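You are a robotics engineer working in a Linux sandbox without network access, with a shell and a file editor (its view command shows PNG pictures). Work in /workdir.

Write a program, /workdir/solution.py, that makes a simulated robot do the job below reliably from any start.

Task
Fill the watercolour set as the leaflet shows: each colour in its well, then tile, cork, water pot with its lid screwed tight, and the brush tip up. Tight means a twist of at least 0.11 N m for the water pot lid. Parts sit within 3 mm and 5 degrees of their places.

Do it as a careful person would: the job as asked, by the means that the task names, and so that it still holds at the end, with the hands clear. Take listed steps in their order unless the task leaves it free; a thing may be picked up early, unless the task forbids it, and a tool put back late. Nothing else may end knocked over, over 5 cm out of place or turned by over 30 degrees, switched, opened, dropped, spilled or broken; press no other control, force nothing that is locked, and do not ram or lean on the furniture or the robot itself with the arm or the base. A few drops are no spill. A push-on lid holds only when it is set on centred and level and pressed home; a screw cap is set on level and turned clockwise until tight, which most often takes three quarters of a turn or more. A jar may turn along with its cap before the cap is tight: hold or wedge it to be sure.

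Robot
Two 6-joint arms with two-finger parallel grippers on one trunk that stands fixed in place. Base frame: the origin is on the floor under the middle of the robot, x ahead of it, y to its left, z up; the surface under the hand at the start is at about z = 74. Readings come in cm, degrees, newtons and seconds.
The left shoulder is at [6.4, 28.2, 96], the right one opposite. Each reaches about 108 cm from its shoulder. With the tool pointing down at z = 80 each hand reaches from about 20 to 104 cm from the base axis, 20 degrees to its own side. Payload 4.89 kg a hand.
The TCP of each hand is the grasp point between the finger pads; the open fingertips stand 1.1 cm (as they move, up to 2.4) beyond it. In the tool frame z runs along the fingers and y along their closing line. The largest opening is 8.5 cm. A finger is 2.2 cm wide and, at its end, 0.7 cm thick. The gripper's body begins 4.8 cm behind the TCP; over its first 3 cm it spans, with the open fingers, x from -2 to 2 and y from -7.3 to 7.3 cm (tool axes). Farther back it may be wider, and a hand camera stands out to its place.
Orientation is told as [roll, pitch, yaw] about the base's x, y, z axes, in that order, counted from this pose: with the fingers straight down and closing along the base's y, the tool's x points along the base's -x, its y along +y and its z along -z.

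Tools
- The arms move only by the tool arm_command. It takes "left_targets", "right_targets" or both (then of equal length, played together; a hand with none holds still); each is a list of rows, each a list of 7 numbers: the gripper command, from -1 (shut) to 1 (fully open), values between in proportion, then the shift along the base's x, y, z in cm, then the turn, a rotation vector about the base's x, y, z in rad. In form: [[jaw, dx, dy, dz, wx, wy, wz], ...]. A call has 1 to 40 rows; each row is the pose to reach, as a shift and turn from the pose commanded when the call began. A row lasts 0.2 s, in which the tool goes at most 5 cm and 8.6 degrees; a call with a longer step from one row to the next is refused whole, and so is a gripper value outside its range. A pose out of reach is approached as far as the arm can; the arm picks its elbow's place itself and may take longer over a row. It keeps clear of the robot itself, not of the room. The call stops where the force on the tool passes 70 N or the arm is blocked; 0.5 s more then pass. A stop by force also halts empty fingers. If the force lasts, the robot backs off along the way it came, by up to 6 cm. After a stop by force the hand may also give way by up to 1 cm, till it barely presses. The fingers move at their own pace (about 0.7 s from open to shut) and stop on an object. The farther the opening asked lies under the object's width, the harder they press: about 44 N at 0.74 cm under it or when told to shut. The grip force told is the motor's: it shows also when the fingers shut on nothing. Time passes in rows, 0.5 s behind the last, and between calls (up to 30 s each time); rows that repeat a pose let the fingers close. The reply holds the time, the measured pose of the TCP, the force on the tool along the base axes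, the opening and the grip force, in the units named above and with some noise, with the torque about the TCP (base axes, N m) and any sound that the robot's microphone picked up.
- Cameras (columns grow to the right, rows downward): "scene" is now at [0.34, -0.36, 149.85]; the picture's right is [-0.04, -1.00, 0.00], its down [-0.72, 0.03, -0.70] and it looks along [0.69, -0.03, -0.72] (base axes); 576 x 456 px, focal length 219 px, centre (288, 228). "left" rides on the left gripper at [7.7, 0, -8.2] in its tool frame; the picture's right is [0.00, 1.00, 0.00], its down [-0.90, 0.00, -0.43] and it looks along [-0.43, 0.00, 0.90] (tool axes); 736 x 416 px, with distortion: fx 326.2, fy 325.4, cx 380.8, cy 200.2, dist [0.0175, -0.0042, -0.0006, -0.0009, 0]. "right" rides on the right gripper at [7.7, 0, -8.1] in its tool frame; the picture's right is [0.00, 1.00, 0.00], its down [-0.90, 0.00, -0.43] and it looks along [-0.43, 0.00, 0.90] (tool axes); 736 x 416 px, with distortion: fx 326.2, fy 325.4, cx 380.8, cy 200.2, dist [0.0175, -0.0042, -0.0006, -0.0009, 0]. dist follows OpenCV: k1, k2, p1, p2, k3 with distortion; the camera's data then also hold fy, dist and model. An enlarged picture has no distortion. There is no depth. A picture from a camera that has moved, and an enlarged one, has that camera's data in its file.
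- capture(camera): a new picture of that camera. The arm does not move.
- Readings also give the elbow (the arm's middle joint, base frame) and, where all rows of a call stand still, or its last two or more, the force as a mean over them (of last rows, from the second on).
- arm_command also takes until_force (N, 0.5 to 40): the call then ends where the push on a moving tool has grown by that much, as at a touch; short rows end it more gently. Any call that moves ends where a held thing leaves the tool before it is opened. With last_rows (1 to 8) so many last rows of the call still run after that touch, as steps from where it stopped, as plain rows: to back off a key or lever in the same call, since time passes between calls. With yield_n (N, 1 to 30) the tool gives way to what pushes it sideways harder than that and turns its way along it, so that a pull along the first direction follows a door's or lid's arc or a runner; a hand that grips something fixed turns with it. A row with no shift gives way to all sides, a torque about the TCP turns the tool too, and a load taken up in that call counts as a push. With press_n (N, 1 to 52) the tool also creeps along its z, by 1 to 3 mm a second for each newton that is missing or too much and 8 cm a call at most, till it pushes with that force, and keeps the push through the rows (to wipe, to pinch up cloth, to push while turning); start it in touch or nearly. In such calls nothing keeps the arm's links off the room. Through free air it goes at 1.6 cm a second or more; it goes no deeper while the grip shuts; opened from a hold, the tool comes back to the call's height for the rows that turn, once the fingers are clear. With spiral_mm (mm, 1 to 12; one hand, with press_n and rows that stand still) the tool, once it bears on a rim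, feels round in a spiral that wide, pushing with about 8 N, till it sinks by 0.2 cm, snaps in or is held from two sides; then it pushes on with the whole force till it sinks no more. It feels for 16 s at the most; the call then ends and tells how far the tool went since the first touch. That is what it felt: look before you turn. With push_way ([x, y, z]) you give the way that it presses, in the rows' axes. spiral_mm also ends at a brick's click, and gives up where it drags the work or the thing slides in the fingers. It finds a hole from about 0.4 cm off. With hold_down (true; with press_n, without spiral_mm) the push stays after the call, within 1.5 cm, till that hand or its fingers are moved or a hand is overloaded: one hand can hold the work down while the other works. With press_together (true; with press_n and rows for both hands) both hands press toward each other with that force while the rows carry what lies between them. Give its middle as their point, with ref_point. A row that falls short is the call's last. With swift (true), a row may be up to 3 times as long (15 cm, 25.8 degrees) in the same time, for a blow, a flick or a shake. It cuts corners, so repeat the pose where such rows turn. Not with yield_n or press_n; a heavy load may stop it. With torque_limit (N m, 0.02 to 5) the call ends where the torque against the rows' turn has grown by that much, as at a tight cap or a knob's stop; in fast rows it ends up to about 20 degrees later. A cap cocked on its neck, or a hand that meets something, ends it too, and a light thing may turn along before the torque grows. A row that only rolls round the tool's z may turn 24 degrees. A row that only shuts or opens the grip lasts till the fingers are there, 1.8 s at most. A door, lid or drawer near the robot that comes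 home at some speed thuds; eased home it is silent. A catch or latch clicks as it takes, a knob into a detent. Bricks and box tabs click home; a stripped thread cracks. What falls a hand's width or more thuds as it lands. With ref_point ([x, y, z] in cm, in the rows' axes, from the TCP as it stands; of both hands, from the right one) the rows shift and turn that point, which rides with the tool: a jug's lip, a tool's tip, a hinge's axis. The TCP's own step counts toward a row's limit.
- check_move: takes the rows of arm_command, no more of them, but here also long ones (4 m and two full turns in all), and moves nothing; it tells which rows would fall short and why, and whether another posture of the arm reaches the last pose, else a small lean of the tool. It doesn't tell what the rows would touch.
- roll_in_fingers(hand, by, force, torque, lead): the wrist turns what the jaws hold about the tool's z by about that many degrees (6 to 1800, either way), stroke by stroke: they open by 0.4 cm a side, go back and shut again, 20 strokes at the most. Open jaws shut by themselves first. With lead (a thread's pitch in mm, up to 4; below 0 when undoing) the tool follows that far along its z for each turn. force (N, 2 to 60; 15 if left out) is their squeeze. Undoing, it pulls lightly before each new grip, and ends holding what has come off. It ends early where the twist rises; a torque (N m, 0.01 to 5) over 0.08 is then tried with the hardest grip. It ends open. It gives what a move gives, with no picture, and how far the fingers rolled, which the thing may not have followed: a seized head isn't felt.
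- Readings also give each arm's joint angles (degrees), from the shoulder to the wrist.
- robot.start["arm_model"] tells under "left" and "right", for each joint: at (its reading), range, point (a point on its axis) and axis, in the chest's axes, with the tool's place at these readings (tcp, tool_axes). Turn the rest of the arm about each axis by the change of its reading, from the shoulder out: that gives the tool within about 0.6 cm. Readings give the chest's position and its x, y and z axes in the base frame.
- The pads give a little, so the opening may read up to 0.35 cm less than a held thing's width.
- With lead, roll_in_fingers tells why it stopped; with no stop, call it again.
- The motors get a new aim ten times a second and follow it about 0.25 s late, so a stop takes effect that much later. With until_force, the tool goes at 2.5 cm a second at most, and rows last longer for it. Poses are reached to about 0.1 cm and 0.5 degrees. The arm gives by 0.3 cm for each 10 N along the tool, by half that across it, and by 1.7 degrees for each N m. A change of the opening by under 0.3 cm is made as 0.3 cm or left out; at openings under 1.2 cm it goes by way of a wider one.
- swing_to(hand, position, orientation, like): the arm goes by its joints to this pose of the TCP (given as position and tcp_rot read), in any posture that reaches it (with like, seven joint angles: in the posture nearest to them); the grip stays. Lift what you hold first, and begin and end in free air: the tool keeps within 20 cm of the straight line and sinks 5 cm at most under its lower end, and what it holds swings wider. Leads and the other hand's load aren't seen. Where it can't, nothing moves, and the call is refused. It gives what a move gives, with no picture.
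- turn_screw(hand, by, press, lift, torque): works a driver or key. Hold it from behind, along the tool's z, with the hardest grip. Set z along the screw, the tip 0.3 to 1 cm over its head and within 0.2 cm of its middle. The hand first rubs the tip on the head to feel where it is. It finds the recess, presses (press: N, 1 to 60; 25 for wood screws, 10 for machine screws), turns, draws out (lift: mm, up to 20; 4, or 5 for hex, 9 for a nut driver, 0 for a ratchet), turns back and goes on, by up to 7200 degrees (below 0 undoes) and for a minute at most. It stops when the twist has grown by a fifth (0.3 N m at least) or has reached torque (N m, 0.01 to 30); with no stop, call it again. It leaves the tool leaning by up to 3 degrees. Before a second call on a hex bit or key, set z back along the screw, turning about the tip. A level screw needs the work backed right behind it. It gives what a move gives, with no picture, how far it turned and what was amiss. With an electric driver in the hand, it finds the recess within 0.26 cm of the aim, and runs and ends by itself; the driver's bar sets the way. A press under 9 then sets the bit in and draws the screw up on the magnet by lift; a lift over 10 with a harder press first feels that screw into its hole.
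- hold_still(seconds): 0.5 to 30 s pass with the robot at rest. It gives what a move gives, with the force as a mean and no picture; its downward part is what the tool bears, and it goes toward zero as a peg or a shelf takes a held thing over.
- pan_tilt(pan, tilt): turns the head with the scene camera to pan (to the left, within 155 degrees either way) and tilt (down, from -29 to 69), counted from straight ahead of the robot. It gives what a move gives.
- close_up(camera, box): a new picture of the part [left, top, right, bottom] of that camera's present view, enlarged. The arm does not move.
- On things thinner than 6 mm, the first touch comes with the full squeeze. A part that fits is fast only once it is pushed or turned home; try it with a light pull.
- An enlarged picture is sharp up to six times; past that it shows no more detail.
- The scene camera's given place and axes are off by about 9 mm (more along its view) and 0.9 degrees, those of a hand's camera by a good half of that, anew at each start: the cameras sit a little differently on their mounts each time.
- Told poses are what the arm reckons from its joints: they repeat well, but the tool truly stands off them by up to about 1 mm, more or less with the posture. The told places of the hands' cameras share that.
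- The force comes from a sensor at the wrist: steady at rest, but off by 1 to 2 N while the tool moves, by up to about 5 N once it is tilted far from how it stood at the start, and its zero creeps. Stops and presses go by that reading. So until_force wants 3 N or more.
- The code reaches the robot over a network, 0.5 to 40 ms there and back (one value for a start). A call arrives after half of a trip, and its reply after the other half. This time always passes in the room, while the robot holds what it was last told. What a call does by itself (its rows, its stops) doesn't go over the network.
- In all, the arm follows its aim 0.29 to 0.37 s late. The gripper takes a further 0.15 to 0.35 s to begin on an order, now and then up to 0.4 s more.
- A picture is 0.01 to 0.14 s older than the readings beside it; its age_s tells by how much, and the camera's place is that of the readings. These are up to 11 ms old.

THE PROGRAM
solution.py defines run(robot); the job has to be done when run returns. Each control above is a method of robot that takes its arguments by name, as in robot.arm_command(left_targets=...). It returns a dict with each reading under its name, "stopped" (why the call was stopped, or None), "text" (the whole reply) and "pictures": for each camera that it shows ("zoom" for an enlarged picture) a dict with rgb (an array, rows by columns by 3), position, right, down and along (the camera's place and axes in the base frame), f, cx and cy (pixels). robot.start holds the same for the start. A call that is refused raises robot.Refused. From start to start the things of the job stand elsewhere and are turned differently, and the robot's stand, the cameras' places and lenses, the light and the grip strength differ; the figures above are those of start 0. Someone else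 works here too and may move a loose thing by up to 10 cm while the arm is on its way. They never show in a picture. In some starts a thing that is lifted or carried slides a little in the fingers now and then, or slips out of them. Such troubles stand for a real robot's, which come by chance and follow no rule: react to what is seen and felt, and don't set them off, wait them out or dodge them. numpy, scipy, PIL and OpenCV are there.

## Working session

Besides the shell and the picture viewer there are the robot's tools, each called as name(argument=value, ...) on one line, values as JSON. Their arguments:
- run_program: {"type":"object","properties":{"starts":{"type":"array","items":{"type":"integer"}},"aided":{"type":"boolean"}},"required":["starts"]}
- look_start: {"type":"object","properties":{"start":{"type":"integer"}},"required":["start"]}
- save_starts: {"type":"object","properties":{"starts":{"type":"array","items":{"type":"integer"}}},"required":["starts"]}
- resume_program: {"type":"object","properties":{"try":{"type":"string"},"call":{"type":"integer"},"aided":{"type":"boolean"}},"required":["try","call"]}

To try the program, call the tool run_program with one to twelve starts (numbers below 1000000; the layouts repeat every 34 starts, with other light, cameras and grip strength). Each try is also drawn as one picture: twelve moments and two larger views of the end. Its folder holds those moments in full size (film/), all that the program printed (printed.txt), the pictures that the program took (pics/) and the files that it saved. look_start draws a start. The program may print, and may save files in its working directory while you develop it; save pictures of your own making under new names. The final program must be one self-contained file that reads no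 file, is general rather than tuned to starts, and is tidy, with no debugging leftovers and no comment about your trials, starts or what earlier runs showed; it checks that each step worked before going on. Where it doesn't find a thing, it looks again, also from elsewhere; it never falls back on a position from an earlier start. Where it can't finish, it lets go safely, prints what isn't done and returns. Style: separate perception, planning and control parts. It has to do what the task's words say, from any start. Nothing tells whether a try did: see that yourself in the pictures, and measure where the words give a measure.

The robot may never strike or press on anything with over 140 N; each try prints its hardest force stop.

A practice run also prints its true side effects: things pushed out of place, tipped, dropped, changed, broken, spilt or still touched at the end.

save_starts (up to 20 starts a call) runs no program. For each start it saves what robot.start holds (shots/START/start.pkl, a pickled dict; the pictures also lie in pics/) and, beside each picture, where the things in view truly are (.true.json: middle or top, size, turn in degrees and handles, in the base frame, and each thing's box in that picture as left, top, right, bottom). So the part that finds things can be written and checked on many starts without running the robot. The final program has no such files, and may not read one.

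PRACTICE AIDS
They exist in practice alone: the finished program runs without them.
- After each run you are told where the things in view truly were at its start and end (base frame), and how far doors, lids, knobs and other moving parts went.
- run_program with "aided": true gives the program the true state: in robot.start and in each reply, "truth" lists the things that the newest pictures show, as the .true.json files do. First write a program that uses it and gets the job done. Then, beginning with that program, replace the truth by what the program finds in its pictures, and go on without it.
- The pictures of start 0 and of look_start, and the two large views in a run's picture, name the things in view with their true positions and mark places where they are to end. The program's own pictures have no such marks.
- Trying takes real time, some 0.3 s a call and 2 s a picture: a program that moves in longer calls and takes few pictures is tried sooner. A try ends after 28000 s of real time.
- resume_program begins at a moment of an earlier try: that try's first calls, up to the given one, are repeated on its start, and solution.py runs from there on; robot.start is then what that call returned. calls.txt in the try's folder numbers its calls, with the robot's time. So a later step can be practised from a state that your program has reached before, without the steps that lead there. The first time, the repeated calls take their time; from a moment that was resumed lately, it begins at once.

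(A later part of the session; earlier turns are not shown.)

```bash
cd /workdir && cat src/d1_fit.py src/d2_detect.py
```

```text
# --------------------------------------------------------------------------------------
# Perception: pictures, and fitting a shape's pose to the edges in them
# --------------------------------------------------------------------------------------

class View:
    """A picture with its camera. `mount` corrects the camera's told pose; `screens` hide what is behind them."""

    def __init__(self, picture, camera, mount, screens=()):
        self.camera, self.screens = camera, list(screens)
        self.focal, self.centre = picture["f"], np.array([picture["cx"], picture["cy"]], float)
        image = np.ascontiguousarray(picture["rgb"])
        if "dist" in picture:
            def matrix(fy):
                return np.array([[self.focal, 0, self.centre[0]], [0, fy, self.centre[1]], [0, 0, 1]])
            image = cv2.undistort(image, matrix(picture["fy"]), np.array(picture["dist"], float), None, matrix(self.focal))
        self.centre -= 0.5
        self.image = image.astype(np.float32) / 255
        self.size = np.array(image.shape[1::-1])
        self.told = told_pose(picture)
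        self.pose = self.told @ mount
        self.blurs = {}

    @property
    def eye(self):
        return self.pose[:3, 3]

    def local(self, points):
        return (np.asarray(points, float) - self.eye) @ self.pose[:3, :3]

    def project(self, points):
        local = self.local(points)
        return self.focal * local[..., :2] / np.maximum(local[..., 2:], 1e-3) + self.centre

    def rays(self, pixels):
        flat = (np.asarray(pixels, float) - self.centre) / self.focal
        return unit(np.concatenate([flat, np.ones_like(flat[..., :1])], axis=-1) @ self.pose[:3, :3].T)

    def at_height(self, pixels, height):
        rays = self.rays(pixels)
        return self.eye + rays * (height - self.eye[2]) / np.minimum(rays[..., 2:], -1e-3)

    def scale(self, point):
        """Pixels per cm at a point."""
        return self.focal / max(self.local(point)[2], 1e-3)

    def inside(self, points, margin=3):
        pixels = self.project(points)
        return np.all((pixels >= margin) & (pixels <= self.size - 1 - margin), axis=-1)

    def blurred(self, sigma):
        if sigma not in self.blurs:
            self.blurs[sigma] = cv2.GaussianBlur(self.image, (0, 0), sigma)
        return self.blurs[sigma]

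    def sample(self, pixels, sigma=0.6):
        flat = np.asarray(pixels, np.float32).reshape(len(pixels), -1, 2)
        values = cv2.remap(self.blurred(sigma), flat, None, cv2.INTER_LINEAR, borderMode=cv2.BORDER_REPLICATE)
        return values.reshape(np.shape(pixels)[:-1] + (3,))

    def edges_of(self, shape, pose, screens=()):
        """The edges of a shape at a pose that this picture can show."""
        edges = shape.edges(carry(inverse(pose), self.eye)).moved(pose)
        return edges.only(self.inside(edges.points)).past(self.eye, self.screens + list(screens))


def told_pose(picture):
    axes = np.column_stack([picture["right"], picture["down"], picture["along"]])
    return pose_of(picture["position"], Rotation.from_matrix(axes).as_matrix())


class Matches:
    """For each edge point, the likeliest edge of the picture within `reach` pixels across it."""

    def __init__(self, view, edges, reach):
        self.view, self.points = view, edges.points
        pixels = view.project(edges.points)
        along = view.project(edges.points + 0.1 * edges.tangents) - pixels
        self.normals = unit(along[:, ::-1] * (1, -1))
        polarity = np.sign(((view.project(edges.points + 0.1 * edges.bright) - pixels) * self.normals).sum(axis=1))
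        stride = 1 if reach < 8 else 2 if reach < 20 else 4
        count = int(np.ceil(reach / stride)) + 2
        offsets = np.arange(-count, count + 1) * stride
        taps = np.linspace(-1, 1, 5)[:, None, None] * along
        grid = pixels[:, None, None] + offsets[:, None, None] * self.normals[:, None, None] + taps.swapaxes(0, 1)[:, None]
        profile = view.sample(grid, 0.6 * stride).mean(axis=2)
        slope = profile[:, 2:] - profile[:, :-2]
        strength = np.linalg.norm(slope, axis=2)
        strength *= slope.sum(axis=2) * polarity[:, None] > -0.4 * strength
        before, peak, after = strength[:, :-2], strength[:, 1:-1], strength[:, 2:]
        contrast = peak / (0.15 + profile[:, 2:-2].mean(axis=2))
        offsets = offsets[2:-2] + stride * np.clip(0.5 * (after - before) / np.maximum(2 * peak - before - after, 1e-9), -1, 1)
        merit = contrast / (contrast + 0.12) * np.exp(-(offsets / reach) ** 2) * (peak >= before) * (peak > after)
        best = np.arange(len(pixels)), merit.argmax(axis=1)
        self.offsets = offsets[best]
        self.weights = np.clip((contrast[best] - 0.02) / 0.08, 0, 1) * (merit[best] > 0)
        self.targets = (pixels * self.normals).sum(axis=1) + self.offsets

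    def linearised(self, points, origin):
        """Pixel errors of the (moved) points, and how they change with a step of the pose."""
        view = self.view
        local = view.local(points)
        errors = self.targets - (view.project(points) * self.normals).sum(axis=1)
        slant = -(self.normals * local[:, :2]).sum(axis=1) / local[:, 2]
        gradient = (np.column_stack([self.normals, slant]) * view.focal / local[:, 2:]) @ view.pose[:3, :3].T
        return errors, np.hstack([gradient, np.cross(points - origin, gradient)])


class Fit:
    """A fitted pose, the share of the shape's edges that the pictures bear out, and how sure the pose is."""

    def __init__(self, pose, support=0.0, information=None, supports=()):
        self.pose, self.support, self.information, self.supports = pose, support, information, list(supports)


def leeway(shift, tilt, spin=None, rise=None, frame=np.eye(3)):
    """Information matrix of a prior belief in a pose, from its spreads (cm, degrees) along a frame's axes."""
    spreads = np.r_[shift, shift, shift if rise is None else rise, np.radians([tilt, tilt, tilt if spin is None else spin])]
    both = np.kron(np.eye(2), frame)
    return both @ np.diag(spreads ** -2.0) @ both.T


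def fit_pose(shape, guess, views, reach=0.5, prior=leeway(2.0, 30.0), screens=()):
    """Refines a pose that is within about `reach` cm, so that the shape's edges lie on those in the views."""
    pose, information = guess, prior
    for stage in (1.0, 0.7, 0.45, 0.25, 0.12, 0.0):
        matches = []
        for view in views:
            edges = view.edges_of(shape, pose, screens)
            if len(edges.points) >= 8:
                pixels = max(2.0, stage * reach * view.scale(edges.points.mean(axis=0)))
                matches.append((Matches(view, edges, pixels), pixels))
        if not matches:
            return Fit(guess)
        back = inverse(pose)
        for tolerance in (0.7, 0.4, 0.3):
            information, pull = prior.copy(), prior @ step_between(pose, guess)
            for match, pixels in matches:
                errors, jacobian = match.linearised(carry(pose @ back, match.points), pose[:3, 3])
                weights = match.weights / (1 + (errors / (tolerance * pixels)) ** 2) ** 2 / (0.5 * pixels) ** 2
                information += jacobian.T @ (jacobian * weights[:, None])
                pull += jacobian.T @ (weights * errors)
            pose = nudged(pose, np.linalg.solve(information, pull))
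    found = [edge_support(view, shape, pose, screens) for view in views]
    supports = [share for share, count in found if count >= 8]
    return Fit(pose, float(np.mean(supports)) if supports else 0.0, information, supports)


def fit_in_hand(shape, tool, in_hand, view, screens):
    """The pose of a held part. It is taken to sit as deep and as straight as before, unless it has plainly slid."""
    axes, middle = np.kron(np.eye(2), tool[:3, :3]), pose_of(middle_of(shape, in_hand))

    def fitted(slide, pitch, reach, depth_spread, pitch_spread):
        spreads = np.r_[0.3, 0.08, depth_spread, np.radians([0.7, pitch_spread, 0.7])]
        guess = pose_of(slide) @ middle @ pose_of(rotation=turn(Y, pitch)) @ inverse(middle) @ in_hand
        return fit_pose(shape, tool @ guess, [view], reach, axes @ np.diag(spreads ** -2.0) @ axes.T, screens)

    steady = fitted(0 * Z, 0, 0.25, 0.02, 0.2)
    down = -tool[2, :3]
    options = [(steady.support, steady)]
    others = [(0.04, fitted(length * down, 0, 0.3, 0.4, 0.2)) for length in (0.25, 0.55, 0.85)]
    if max(fit.support for _, fit in options + others) < 0.7:
        others += [(0.12, fitted(length * down + x * X, pitch, 0.4, 0.5, 10.0))
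                   for length, x, pitch in itertools.product((0, 0.4), (0, -0.5, 0.5), (0, -12, 12, -25, 25))]
    for penalty, fit in others:
        distance, angle = gap_between(steady.pose, nearest_likeness(shape, fit.pose, steady.pose))
        if distance > 0.2 or angle > 3.0:
            options.append((fit.support - penalty, fit))
    return max(options, key=lambda option: option[0])[1]


def edge_support(view, shape, pose, screens=()):
    """The share of a shape's edge points that lie on an edge of the picture, and their number."""
    edges = view.edges_of(shape, pose, screens)
    if len(edges.points) == 0:
        return 0.0, 0
    tolerance = max(1.0, 0.04 * view.scale(edges.points.mean(axis=0)))
    match = Matches(view, edges, 1.5 * tolerance)
    return float(np.mean(match.weights * (np.abs(match.offsets) < tolerance))), len(edges.points)

# --------------------------------------------------------------------------------------
# Perception: finding things with no guess, naming the paints, calibrating the cameras
# --------------------------------------------------------------------------------------

def plan_view(view, centre, half, resolution):
    """The picture laid onto the level plane through `centre`; rows run along x and columns along y."""
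    xs, ys = (centre[axis] + np.arange(-half[axis], half[axis], 1 / resolution) for axis in (0, 1))
    points = np.stack([*np.meshgrid(xs, ys, indexing="ij"), np.full((len(xs), len(ys)), centre[2])], axis=-1)
    return view.sample(view.project(points)), view.inside(points), points


def find_slab(view, slab, centre, half, headings):
    """The best level pose of a slab whose middle is within `half` of `centre`, by a sweep over places and headings."""
    radius = np.ceil(np.hypot(*slab.size[:2]) / 2) + 4
    image, seen, points = plan_view(view, centre, np.add(half, radius), 5)
    rows, columns = (cv2.Sobel(image, -1, *order) / 8 for order in ((0, 1), (1, 0)))
    energy = (rows ** 2 + columns ** 2).sum(axis=2) + (0.03 * (0.15 + image.mean(axis=2))) ** 2
    field = np.dstack([(rows ** 2 - columns ** 2).sum(axis=2), 2 * (rows * columns).sum(axis=2)]) * (seen / energy)[..., None]
    field = np.ascontiguousarray(cv2.GaussianBlur(field.astype(np.float32), (0, 0), 1.5)[::2, ::2])
    side, peaks = int(5 * radius), []
    for angle in headings:
        pose = pose_of(centre, turn(Z, angle))
        edges = slab.edges(carry(inverse(pose), view.eye)).moved(pose)
        flat = view.eye + (edges.points - view.eye) * ((centre[2] - view.eye[2]) / (edges.points[:, 2:] - view.eye[2]))
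        cells = np.clip(np.round((flat - centre + radius)[:, :2] * 2.5).astype(int), 0, side - 1)
        east, north = edges.tangents[:, 0], edges.tangents[:, 1]
        template = np.zeros((side, side, 2), np.float32)
        np.add.at(template, tuple(cells.T), np.column_stack([north ** 2 - east ** 2, -2 * east * north]))
        _, score, _, (column, row) = cv2.minMaxLoc(cv2.matchTemplate(field, template, cv2.TM_CCORR))
        peaks.append((score, pose_of(points[2 * row, 2 * column] + (radius, radius, 0), pose[:3, :3])))
    peaks.sort(key=lambda peak: -peak[0])
    prior = leeway(1.5, 1.0, spin=4.0, rise=1.0)
    return max((fit_pose(slab, pose, [view], 0.7, prior) for _, pose in peaks[:5]), key=lambda fit: fit.support)


def parallelogram(outline):
    """Centre and side vectors of the parallelogram around an outline, and the share of it that the outline fills."""
    moments = cv2.moments(outline)
    spread = np.array([[moments["mu20"], moments["mu11"]], [moments["mu11"], moments["mu02"]]]) / moments["m00"]
    stretch = np.linalg.cholesky(spread + 0.05 * np.eye(2))
    corners = cv2.boxPoints(cv2.minAreaRect((outline[:, 0] @ np.linalg.inv(stretch).T).astype(np.float32))) @ stretch.T
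    sides = np.array([corners[1] - corners[0], corners[3] - corners[0]])
    return corners.mean(axis=0), sides, moments["m00"] / abs(np.linalg.det(sides))


def even_patches(view, ground):
    """Patches of even colour and of a part's size: (middle pixel, side vectors in pixels, fill, point near the ground)."""
    middle = view.at_height(view.size / 2, TABLE_HEIGHT)
    shrink = min(1.0, 18 / view.scale(middle))
    image = cv2.GaussianBlur(cv2.resize(view.image, None, fx=shrink, fy=shrink, interpolation=cv2.INTER_AREA), (0, 0), 0.7)
    slope = np.sqrt(sum((cv2.Sobel(image, -1, *order) ** 2).sum(axis=2) for order in ((0, 1), (1, 0)))) / 8
    slope /= 0.15 + image.mean(axis=2)
    patches = []
    for level in (0.08, 0.05, 0.03, 0.018, 0.011):
        even = cv2.morphologyEx((slope < level).astype(np.uint8), cv2.MORPH_OPEN, np.ones((3, 3), np.uint8))
        outlines, nesting = cv2.findContours(even, cv2.RETR_CCOMP, cv2.CHAIN_APPROX_SIMPLE)
        for outline, links in zip(outlines, nesting[0] if outlines else ()):
            area = cv2.contourArea(outline)
            if links[3] >= 0 or not 50 < area < 40000 or area < 0.75 * cv2.contourArea(cv2.convexHull(outline)):
                continue
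            centre, sides, fill = parallelogram(cv2.convexHull(outline))
            widths = abs(np.linalg.det(sides)) / np.linalg.norm(sides[::-1], axis=1)
            centre, sides = (centre + 0.5) / shrink - 0.5, sides * (1 + 3.2 / widths)[:, None] / shrink
            point = view.at_height(centre, TABLE_HEIGHT + 2.0)
            near = 1.5 / shrink
            known = any(np.abs(centre - other[0]).max() < near and
                        abs(abs(np.linalg.det(sides) / np.linalg.det(other[1])) - 1) < 0.15 for other in patches)
            if not known and ground(point) is not None:
                patches.append((centre, sides, fill, point))
    return patches


def standing_on_ground(view, shape, pose, ground):
    """The pose slid along the line of sight till the shape rests on the ground."""
    for _ in range(2):
        middle = middle_of(shape, pose)
        floor = ground(middle)
        if floor is None:
            return None
        pose = shifted(pose, view.at_height(view.project(middle), floor + sag_of(shape, pose[:3, :3])) - middle)
    return pose


def poses_for_patch(view, shape, patch, ground):
    """Resting poses of a shape in which one of its faces would show as the patch."""
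    centre, sides, fill, point = patch
    ray = view.rays(centre)
    rim = view.rays(centre + np.vstack([sides, -sides]) / 2)
    rim *= np.linalg.norm(point - view.eye) / (rim @ ray)[:, None]
    spans = rim[:2] - rim[2:]
    for face, order, sign in itertools.product(shape.faces, ((0, 1), (1, 0)), (1, -1)):
        if (fill > 0.9 or order[0]) if face.oval else fill < 0.8:
            continue
        flat = (spans[list(order)] / face.size[:, None]).T
        _, scales, ways = np.linalg.svd(flat)
        if not 0.82 < scales[0] < 1.16 or scales[1] < 0.25 * scales[0]:
            continue
        axes = flat / scales[0] + sign * np.sqrt(1 - (scales[1] / scales[0]) ** 2) * np.outer(ray, ways[1])
        axes[:, 1] *= -np.sign(np.cross(*axes.T) @ ray)
        frame = pose_of(point, np.column_stack([axes, np.cross(*axes.T)]))
        upright = abs(face.frame[2, 2]) > 0.5
        spins = (0, 22, 45, 68) if face.oval and shape is POT else (0,) if upright else (0, 180)
        for spin in spins:
            pose = frame @ pose_of(rotation=turn(Z, spin)) @ inverse(face.frame)
            lying = np.abs(pose[2, :3]).max() > 0.96 and not isinstance(shape, Round) and shape is not CORK
            if pose[2, 2] > 0.79 or lying or (shape is CORK and np.abs(pose[2, :2]).max() > 0.96):
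                pose = standing_on_ground(view, shape, pose, ground)
                if pose is not None:
                    yield pose


def poses_for_brush(view, ground):
    """Lying poses of the brush along long teal patches."""
    red, green, blue = view.blurred(1.0).transpose(2, 0, 1)
    teal = (np.minimum(green, blue) > 1.35 * red + 0.02) & (green > 0.7 * blue)
    teal = cv2.morphologyEx(teal.astype(np.uint8), cv2.MORPH_CLOSE, np.ones((5, 5), np.uint8))
    for outline in cv2.findContours(teal, cv2.RETR_EXTERNAL, cv2.CHAIN_APPROX_NONE)[0]:
        floor = ground(view.at_height(outline[:, 0].mean(axis=0), TABLE_HEIGHT + 2.0))
        if len(outline) < 30 or floor is None:
            continue
        points = view.at_height(outline[:, 0], floor + 1.0)
        centre = points.mean(axis=0)
        way = np.linalg.svd(points - centre, full_matrices=False)[2][0]
        along = (points - centre) @ way
        if 5.5 < np.ptp(along) < 10.5:
            for sign in (1, -1):
                butt = centre + way * (along.max() + along.min()) / 2 - sign * way * BRUSH.profile[2, 0] / 2
                yield pose_of(butt, align(Z, sign * way))


def face_colour(view, face, pose):
    """The colour of a face, or None if the picture doesn't show it."""
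    spots = carry(pose, face.spots())
    spots = Edges(spots, spots, spots).only(view.inside(spots)).past(view.eye, view.screens).points
    if len(spots) < 10 or unit(view.eye - spots[0]) @ (pose @ face.frame)[:3, 2] < 0.2:
        return None
    return np.median(view.sample(view.project(spots), 1.0), axis=0)


def colours_agree(view, shape, pose):
    """Whether the picture shows the shape's own colours at that pose."""
    if shape is BRUSH:
        return True
    for like in likenesses(shape, pose)[:4]:
        for face in shape.faces:
            colour = face_colour(view, face, like)
            if colour is None or (shape is PAN and face is shape.faces[0]):
                continue
            red, green, blue = colour + 0.02
            side = (like @ face.frame)[2, 2] < 0.7
            if shape is LID:
                agrees = blue > 1.25 * red and blue > 1.15 * green
            elif shape is CORK:
                agrees = red > (1.6 if side else 1.9) * blue and red > 1.1 * green
            elif shape is POT:
                agrees = red < (1.3 if side else 1.12) * green and 0.6 * green < blue < 1.3 * green
            else:
                agrees = max(red, green, blue) < (1.9 if side else 1.35) * min(red, green, blue)
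            if not agrees:
                return False
    return True


class Sighting:
    """A shape seen at a pose, and how well the picture bears that out."""

    def __init__(self, shape, fit):
        self.shape, self.pose, self.support = shape, fit.pose, fit.support
        self.middle = middle_of(shape, fit.pose)
        self.score = fit.support + 0.15 * (fit.pose[2, 2] > 0.75 or shape is BRUSH)


def overlap(first, second):
    """Whether two things (with shape and pose) would stand in one another."""
    return any(one.shape.body.moved(one.pose).distance(middle_of(other.shape, other.pose)) < 0.5
               for one, other in ((first, second), (second, first)))


def detect(view, shapes, ground, screens=()):
    """The parts that a picture shows. `ground` gives the height under a point, or None outside the workplace."""
    patches = even_patches(view, ground)
    sightings = []
    for shape in shapes:
        guesses = poses_for_brush(view, ground) if shape is BRUSH else (
            pose for patch in patches for pose in poses_for_patch(view, shape, patch, ground))
        for guess in guesses:
            if not colours_agree(view, shape, guess) or rough_support(view, shape, guess) < 0.55:
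                continue
            fit = fit_pose(shape, guess, [view], 0.35, leeway(0.7, 6.0, spin=10.0, rise=0.3), screens)
            whole = view.inside(shape.body.moved(fit.pose).corners(), margin=-10).all()
            resting = fit.pose[2, 2] > 0.82 or np.abs(fit.pose[2, :3]).max() > 0.93 or shape is BRUSH
            if fit.support > 0.55 and whole and resting and colours_agree(view, shape, fit.pose):
                sightings.append(Sighting(shape, fit))
    kept = []
    for sighting in sorted(sightings, key=lambda sighting: -sighting.score):
        if not any(overlap(sighting, other) for other in kept):
            kept.append(sighting)
    return kept


def measure_part(shape, pose, views, ground, screens):
    """The fit that best explains several close views of a part that lies near a pose."""
    guesses = [pose]
    for view in views:
        guesses += [sighting.pose for sighting in detect(view, [shape], ground, screens)
                    if np.linalg.norm(sighting.middle - middle_of(shape, pose)) < 2.5]
    if shape is PAN and pose[2, 2] < 0.7:
        guesses += [guess @ pose_of(Z * PAN.size[2], turn(X, 180)) for guess in guesses]
    sightings = [Sighting(shape, fit_pose(shape, guess, views, 0.5, screens=screens)) for guess in guesses]
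    sightings = [sighting for sighting in sightings if all(colours_agree(view, shape, sighting.pose) for view in views)]
    if not sightings:
        return Fit(pose)
    return fit_pose(shape, max(sightings, key=lambda sighting: sighting.score).pose, views, 0.15, screens=screens)


def rough_support(view, shape, pose):
    """The share of a shape's edge points that have an edge of the picture somewhere near."""
    edges = view.edges_of(shape, pose)
    if len(edges.points) < 20:
        return 0.0
    return Matches(view, edges, max(2.0, 0.3 * view.scale(edges.points[0]))).weights.mean()


def paint_of(view, pose):
    """A pan's paint colour as a share of the white of its rim, or None if it doesn't show."""
    colour = face_colour(view, PAN.faces[0], pose)
    rim = PAN.rim.moved(pose)
    rim = rim.only(view.inside(rim.points)).past(view.eye, view.screens + [PAN.cake.moved(pose)])
    if colour is None or len(rim.points) < 10:
        return None
    whites = view.sample(view.project(rim.points))
    brighter = np.argsort(whites.sum(axis=1))[len(whites) // 2:]
    return colour / np.maximum(whites[brighter].mean(axis=0), 0.05)


def paint_misfits(colour, gain_spread):
    """For each paint, how badly it explains a colour, allowing for the light's strength and for glare."""
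    gains = np.exp(np.linspace(-3, 3, 25) * gain_spread)[:, None, None, None]
    glares = np.linspace(0, 0.55, 12)[:, None, None]
    shown = gains * (np.array(list(PAINTS.values())) ** 2.2 + glares ** 2.2) ** (1 / 2.2)
    misfit = (((shown - colour) / 0.05) ** 2).sum(axis=-1)
    misfit += (np.log(gains[..., 0]) / gain_spread) ** 2 + (glares[..., 0] / 0.2) ** 2
    return misfit.min(axis=(0, 1))


def find_clutter(view, board):
    """Boxes around big coloured things that lie on the table beside the board, such as a cloth."""
    centre = board[:3, 3] * (1, 1, 0) + Z * (TABLE_HEIGHT + 1.0)
    image, seen, points = plan_view(view, centre, (18, 64), 2)
    table = carry(board, [(x, y, -BOARD_SIZE[2]) for x in range(-30, -17, 2) for y in range(-30, 31, 2)])
    image = image / np.median(view.sample(view.project(table), 2.4), axis=0)
    beside = np.abs(carry(inverse(board), points)[..., 1]) > BOARD_SIZE[1] / 2 + 1
    coloured = (image.max(axis=2) > 1.7 * image.min(axis=2) + 0.05) & seen & beside
    coloured = cv2.morphologyEx(coloured.astype(np.uint8), cv2.MORPH_OPEN, np.ones((9, 9), np.uint8))
    boxes = []
    for outline in cv2.findContours(coloured, cv2.RETR_EXTERNAL, cv2.CHAIN_APPROX_SIMPLE)[0]:
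        if cv2.contourArea(outline) > 250:
            border = points[outline[:, 0, 1], outline[:, 0, 0]]
            boxes.append(Box.between(border.min(axis=0) + (2, 2, -1), border.max(axis=0) + (-2, -2, 5)))
    return boxes


def calibrate(views, fits, guess):
    """The holder's pose and each camera's mount, from fits of the holder made with the cameras' told poses."""
    cameras = sorted({view.camera for view in views})
    weights = [np.linalg.cholesky(np.linalg.inv(np.linalg.inv(fit.information) + np.linalg.inv(leeway(0.04, 0.06)))).T
               for fit in fits]
    spreads = [np.repeat([0.9, 0.016] if camera == "scene" else [0.5, 0.009], 3) for camera in cameras]

    def unpack(values):
        mounts = {camera: nudged(np.eye(4), step) for camera, step in zip(cameras, values[4:].reshape(-1, 6))}
        return nudged(guess, np.r_[values[:3], 0, 0, values[3]]), mounts

    def errors(values):
        holder, mounts = unpack(values)
        seen = [weight @ step_between(fit.pose, view.told @ inverse(mounts[view.camera]) @ inverse(view.told) @ holder)
                for view, fit, weight in zip(views, fits, weights)]
        height = holder[2, 3] - (TABLE_HEIGHT + BOARD_SIZE[2] + HOLDER_SIZE[2])
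        return np.r_[np.concatenate(seen), values[4:] / np.concatenate(spreads), height / 0.04]

    return unpack(least_squares(errors, np.zeros(4 + 6 * len(cameras)), loss="soft_l1", f_scale=2.0, x_scale="jac").x)
```

```bash
cd /workdir && cat src/d3_world.py src/e_kin.py src/g_rig.py
```

```text
# --------------------------------------------------------------------------------------
# What is known about the workplace
# --------------------------------------------------------------------------------------

class Thing:
    """A part: its shape and pose, the name of its place once it sits there, and what has been learnt of it."""

    def __init__(self, shape, pose, support):
        self.shape, self.pose, self.support = shape, pose, support
        self.seated_as = None
        self.paint_notes = []
        self.doubts = 0
        self.shunned = []

    def boxes(self):
        return [box.moved(self.pose) for box in self.shape.boxes]

    def note_paint(self, colour, close):
        if colour is not None:
            self.paint_notes.append(np.minimum(paint_misfits(colour, 0.12 if close else 0.15), 40))

    def misfits(self):
        """How badly each paint explains what was seen."""
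        return np.mean(self.paint_notes, axis=0) if self.paint_notes else np.full(len(PAINTS), 10.0)

    def distrust(self):
        return 6 * self.doubts + 20 * max(0, 0.85 - self.support)


class Workplace:
    """The board with the furniture around it, the holder and the parts."""

    def __init__(self, board, holder):
        self.board, self.holder = board, holder
        self.things, self.clutter = [], []

    @property
    def table_height(self):
        return self.board[2, 3] - BOARD_SIZE[2]

    def leaflet(self):
        """The leaflet leans back behind the board's far edge."""
        foot = self.board @ pose_of((17.1, 0, -0.35), turn(Y, 30))
        return Box.between((0, -21, -1), (6, 21, 30)).moved(foot)

    def furniture(self):
        drop = -BOARD_SIZE[2]
        table, wall = Box.between((-60, -90, drop - 20), (60, 90, drop)), Box.between((33, -90, drop), (60, 90, 90))
        brush_rest = [Box.between((10.7, y - 0.42, 0), (12.9, y + 0.42, 1.1)) for y in (-1.5, 4.6)]
        return [box.moved(self.board) for box in [table, wall, BOARD.body] + brush_rest] + [self.leaflet()] + self.clutter

    def obstacles(self, without=None):
        boxes = [box for thing in self.things if thing is not without for box in thing.boxes()]
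        return self.furniture() + [HOLDER.body.moved(self.holder)] + boxes

    def ground(self, point):
        """The height of the surface under a point, or None where no part can lie."""
        x, y, _ = carry(inverse(self.board), point)
        if not (-42 < x < 27 and abs(y) < 58) or (x > 17.5 and abs(y) < 21):
            return None
        for slab, pose in ((HOLDER, self.holder), (BOARD, self.board)):
            if np.all(np.abs(carry(inverse(pose), point)[:2]) < slab.body.half[:2]):
                return pose[2, 3]
        return self.table_height

    def screens_around(self, thing):
        """Boxes of what stands near a thing and may hide it."""
        middle = middle_of(thing.shape, thing.pose)
        near = [other for other in self.things
                if other is not thing and 1.5 < np.linalg.norm(middle_of(other.shape, other.pose) - middle) < 14]
        return [box.grown(0.1) for other in near for box in other.boxes()] + [HOLDER.body.moved(self.holder)]

    def seated(self, name):
        return next((thing for thing in self.things if thing.seated_as == name), None)

    def loose(self, shape):
        return [thing for thing in self.things if thing.shape is shape and not thing.seated_as and thing.doubts < 3]

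    def wanted(self, shape):
        """The names of the parts of a shape that aren't in their places yet."""
        return [name for name in STEPS if SHAPES[name] is shape and not self.seated(name)]

    def missing(self):
        return [name for name in STEPS if not self.seated(name) and not self.named(name)]

    def seat(self, name):
        """The pose in which a part is to end."""
        if name == "lid":
            foot = self.seated("pot").pose if self.seated("pot") else self.seat("pot")
            return pose_of(carry(foot, Z * POT.size[2]), self.holder[:3, :3])
        return self.holder @ pose_of(np.r_[PLACES[name], -depth_of(name)])

    def sits(self, thing, name):
        seat = self.seat(name)
        distance, angle = gap_between(nearest_likeness(thing.shape, thing.pose, seat), seat)
        return distance < 0.25 and angle < 4.0

    def filled_holder(self):
        back = inverse(self.holder)
        return HOLDER.bearing([(thing.shape, back @ thing.pose) for thing in self.things if thing.seated_as])

    def move_holder(self, pose):
        level = levelled(pose)
        for thing in self.things:
            if thing.seated_as:
                thing.pose = level @ inverse(self.holder) @ thing.pose
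        self.holder = level

    def named(self, name):
        """The loose thing that is likeliest to be the named part, or None. The paints are shared out all at once."""
        things = self.loose(SHAPES[name])
        if name not in PAINTS or not things:
            return min(things, key=Thing.distrust, default=None)
        wanted = self.wanted(PAN)
        columns = [list(PAINTS).index(colour) for colour in wanted]
        costs = np.array([thing.misfits()[columns] + thing.distrust() for thing in things])
        for row, column in zip(*linear_sum_assignment(costs)):
            if wanted[column] == name and things[row].misfits()[columns[column]] < 30:
                return things[row]
        return None


def depth_of(name):
    """How far a part goes down into its place, or the lid over the neck."""
    return {"brush": HOLE_DEPTH, "lid": POT.height - POT.size[2]}.get(name, WELL_DEPTH)

# --------------------------------------------------------------------------------------
# Planning
# --------------------------------------------------------------------------------------

MAX_OPENING = 8.52
RELEASE = 0.7
SQUEEZE = 0.9
STAND_OFF = 3.5
LID_GRIP_HEIGHT = 0.3
LID_STROKE = 150
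LID_PRESS = 4.0


class Linkage:
    """Closed-form kinematics of one arm in its elbow-up posture, from the robot's arm model."""

    def __init__(self, start, side):
        model = start["arm_model"][side]
        points = np.array(model["point"]) + start["chest position"]
        axes = np.array(model["axis"])
        tcp = np.array(model["tcp"]) + start["chest position"]
        self.outward = 1.0 if side == "left" else -1.0
        self.base = points[0]
        across = axes[1]

        def in_plane(vector):
            return np.linalg.norm(vector - across * (vector @ across))

        self.upper = in_plane(points[3] - points[1])
        self.fore = in_plane(points[4] - points[3])
        self.wrist_link = abs((points[6] - points[5]) @ axes[5])
        self.hand_link = abs((tcp - points[5]) @ axes[6])
        self.offset = abs((tcp - self.base) @ across)
        self.spin_limit = model["range"][6][1]

    def wrist_frame(self, position, approach):
        """Wrist centre, the arm plane's inward normal and the last but one joint axis."""
        centre = position - self.hand_link * approach
        way = centre[:2] - self.base[:2]
        sine = self.offset / max(np.linalg.norm(way), self.offset)
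        azimuth = np.arctan2(way[1], way[0]) + self.outward * np.arcsin(sine)
        right = np.array([np.sin(azimuth), -np.cos(azimuth), 0.0])
        return centre, self.outward * right, unit(np.cross(right, approach))

    def spin(self, pose):
        """The last joint's angle at a tool pose."""
        _, _, axis = self.wrist_frame(pose[:3, 3], pose[:3, 2])
        return np.degrees(np.arctan2(pose[:3, 1] @ axis, -pose[:3, 0] @ axis))

    def with_spin(self, position, approach, spin):
        _, _, axis = self.wrist_frame(position, approach)
        x_axis = turn(approach, spin) @ -axis
        return pose_of(position, np.column_stack([x_axis, np.cross(approach, x_axis), approach]))

    def slack(self, pose, spare=15):
        """How much farther (cm) the arm could stretch or fold at a tool pose; below 0 if it can't get there."""
        centre, inward, axis = self.wrist_frame(pose[:3, 3], pose[:3, 2])
        span = np.linalg.norm(centre - self.wrist_link * axis - self.offset * inward - self.base)
        if abs(self.spin(pose)) > self.spin_limit - spare or abs(pose[:3, 2] @ inward) > 0.9:
            return -10.0
        return min(self.upper + self.fore - span, span - 20.0)

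    def wrist_spheres(self, pose):
        """Spheres (x, y, z, radius) that cover the wrist's housings and the forearm's end."""
        centre, inward, axis = self.wrist_frame(pose[:3, 3], pose[:3, 2])
        bend = centre - self.wrist_link * axis
        points = [centre, centre - 3 * pose[:3, 2], bend, bend - 3 * axis, bend - self.offset * inward]
        return np.column_stack([points, np.full(len(points), 6.0)])

    def between(self, start, end, share):
        """A pose on the way from start to end, along which the last joint stays inside its range."""
        position, approach = (start[:3, column] + share * (end - start)[:3, column] for column in (3, 2))
        return self.with_spin(position, unit(approach), self.spin(start) + share * (self.spin(end) - self.spin(start)))

    def steps(self, start, end, stride, degrees=8.0):
        """Poses from start (left out) to end, no farther apart than a stride and some degrees."""
        count = max(1, int(abs(self.spin(end) - self.spin(start)) / degrees))
        while True:
            poses = [self.between(start, end, (index + 1) / count) for index in range(count)]
            longest = np.max([gap_between(*pair) for pair in zip([start] + poses, poses)], axis=0)
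            excess = (longest / (stride, degrees)).max()
            if excess <= 1:
                return poses
            count = max(count + 1, int(count * excess))

# --------------------------------------------------------------------------------------
# Control: the robot's arms and cameras
# --------------------------------------------------------------------------------------

SIDES = ("right", "left")


class Setback(Exception):
    """A step didn't work as planned; the robot has to look again."""


class Rig:
    """The robot: its latest readings, its calibrated cameras and its moves."""

    def __init__(self, robot):
        self.robot, self.readings = robot, robot.start
        pictures = robot.start["pictures"]
        self.lenses = dict(pictures)
        self.linkages = {side: Linkage(robot.start, side) for side in SIDES}
        self.cameras = {side: inverse(self.tool(side)) @ told_pose(pictures[side]) for side in SIDES}
        self.mounts = {camera: np.eye(4) for camera in pictures}
        self.openings = {side: MAX_OPENING for side in SIDES}
        self.held_width = dict.fromkeys(SIDES)
        self.aims = {side: self.tool(side) for side in SIDES}

    def tool(self, side):
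        rotation = Rotation.from_euler("xyz", self.readings[side + "_tcp_rot"], degrees=True).as_matrix()
        return pose_of(self.readings[side + "_position"], rotation @ TOOL_DOWN)

    def opening(self, side):
        return self.readings[side + "_grip_width"]

    def force(self, side):
        return np.array(self.readings[side + "_contact_force"])

    def call(self, control, **arguments):
        """Runs a control that gives readings, and tells why it stopped early, if it did."""
        try:
            self.readings = getattr(self.robot, control)(**arguments)
        except self.robot.Refused as refusal:
            raise Setback(f"the robot refused {control}: {refusal}") from refusal
        return self.readings["stopped"]

    def twist(self, side):
        """The torque with which the work resists a clockwise turn."""
        return self.readings[side + "_moment"][2]

    def holds(self, side, width):
        return -0.45 < self.opening(side) - width < 0.3

    def follow(self, side, poses, **options):
        """Moves the tool through poses, a row for each; tells why it stopped early, if it did.

        Rows count from the pose last commanded, which isn't told: `aims` follows it, drawn toward the readings.
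        """
        jaw = 2 * self.openings[side] / MAX_OPENING - 1
        while poses:
            origin, count = self.aims[side], 1
            while count < min(len(poses), 40) and gap_between(origin, poses[count])[1] < 160:
                count += 1
            rows = [[jaw] + step_between(origin, pose).tolist() for pose in poses[:count]]
            stopped = self.call("arm_command", **{side + "_targets": rows}, **options)
            self.aims[side], poses = poses[count - 1], poses[count:]
            if stopped or "press_n" in options:
                self.aims[side] = self.tool(side)
                return stopped
        error = step_between(self.aims[side], self.tool(side))
        self.aims[side] = nudged(self.aims[side], error * (0.3 if np.linalg.norm(error[:3]) < 0.12 else 1.0))
        return None

    def move(self, side, corners, opening=None, stride=4.5, settle=2, **options):
        """Moves the tool through corner poses, in rows no longer than a stride."""
        if opening is not None:
            self.openings[side] = float(np.clip(opening, 0, MAX_OPENING))
        poses, last = [], self.aims[side]
        for corner in corners:
            if max(gap_between(last, corner)) > 1e-3:
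                poses += poses[-1:] + self.linkages[side].steps(last, corner, stride)
                last = corner
        return self.follow(side, poses + [last] * settle, **options)

    def lift(self, side, height):
        return self.move(side, [shifted(self.aims[side], height * Z)], stride=0.75)

    def draw_back(self, side, length):
        return self.move(side, [self.aims[side] @ pose_of(-Z * length)], stride=1.2)

    def set_jaws(self, side, opening):
        self.move(side, [], opening, settle=3)

    def screens(self):
        """Boxes around the fingers of both hands."""
        boxes = []
        for side in SIDES:
            width = self.held_width[side]
            screens = finger_screens(self.opening(side), 0.15) if width is None else finger_screens(width, -0.06)
            boxes += [box.moved(self.tool(side)) for box in screens]
        return boxes

    def view(self, picture, camera):
        return View(picture, camera, self.mounts[camera], self.screens())

    def tool_in(self, view):
        """The tool's pose at the moment of a hand camera's picture."""
        return view.told @ inverse(self.cameras[view.camera])

    def look(self, camera):
        picture = self.robot.capture(camera=camera)["pictures"][camera]
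        self.lenses[camera] = picture
        return self.view(picture, camera)

    def frame_of(self, camera, points):
        """The box, in a camera's plain picture, around some points."""
        lens = self.lenses[camera]
        pose = told_pose(lens) if camera == "scene" else self.tool(camera) @ self.cameras[camera]
        local = carry(inverse(pose @ self.mounts[camera]), points)
        pixels = lens["f"] * local[:, :2] / np.maximum(local[:, 2:], 1.0) + (lens["cx"], lens["cy"])
        return pixels.min(axis=0), pixels.max(axis=0)

    def enlarged(self, camera, centre, zoom):
        size = np.array(self.lenses[camera]["rgb"].shape[1::-1])
        half = np.floor(size / zoom / 2)
        centre = np.round(np.clip(centre, half, size - half))
        box = [int(value) for value in np.r_[centre - half, centre + half]]
        return self.robot.close_up(camera=camera, box=box)["pictures"]["zoom"]

    def look_at(self, camera, box, most=4.0):
        """An enlarged picture that shows a whole box."""
        low, high = self.frame_of(camera, box.corners())
        zoom = np.clip((self.lenses[camera]["rgb"].shape[1::-1] / (high - low)).min(), 1.1, most)
        return self.view(self.enlarged(camera, (low + high) / 2, zoom), camera)

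    def panorama(self, corners, focal):
        """One sharp picture of an area, pieced together from enlarged pictures of the head camera."""
        self.look("scene")
        lens = self.lenses["scene"]
        size = np.array(lens["rgb"].shape[1::-1])
        zoom = min(6.0, focal / lens["f"])
        low, high = (np.clip(corner, 0, size) for corner in self.frame_of("scene", corners))
        piece = size / zoom
        counts = np.maximum(np.ceil((high - low) / (piece - 4)), 1).astype(int)
        centres = [np.linspace(low[axis] + piece[axis] / 2 - 1, high[axis] - piece[axis] / 2 + 1, counts[axis]) for axis in (0, 1)]
        whole = dict(lens, f=lens["f"] * zoom, cx=(lens["cx"] - low[0]) * zoom, cy=(lens["cy"] - low[1]) * zoom)
        whole["rgb"] = np.zeros(tuple(((high - low) * zoom).astype(int)[::-1]) + (3,), np.uint8)
        for centre in itertools.product(*centres):
            part = self.enlarged("scene", np.array(centre), zoom)
            scale = whole["f"] / part["f"]
            shift = [whole[key] - 0.5 - scale * (part[key] - 0.5) for key in ("cx", "cy")]
            matrix = np.column_stack([scale * np.eye(2), shift])
            warped = cv2.warpAffine(part["rgb"], matrix, whole["rgb"].shape[1::-1], flags=cv2.INTER_CUBIC, borderMode=cv2.BORDER_REPLICATE)
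            covered = cv2.warpAffine(np.ones(part["rgb"].shape[:2], np.uint8), matrix, whole["rgb"].shape[1::-1], flags=cv2.INTER_NEAREST)
            whole["rgb"][covered > 0] = warped[covered > 0]
        return self.view(whole, "scene")

    def face(self, point):
        """Turns the head toward a point."""
        way = point - told_pose(self.lenses["scene"])[:3, 3]
        pan, tilt = np.degrees([np.arctan2(way[1], way[0]), np.arctan2(-way[2], np.hypot(*way[:2]))])
        self.call("pan_tilt", pan=float(pan), tilt=float(tilt))
```

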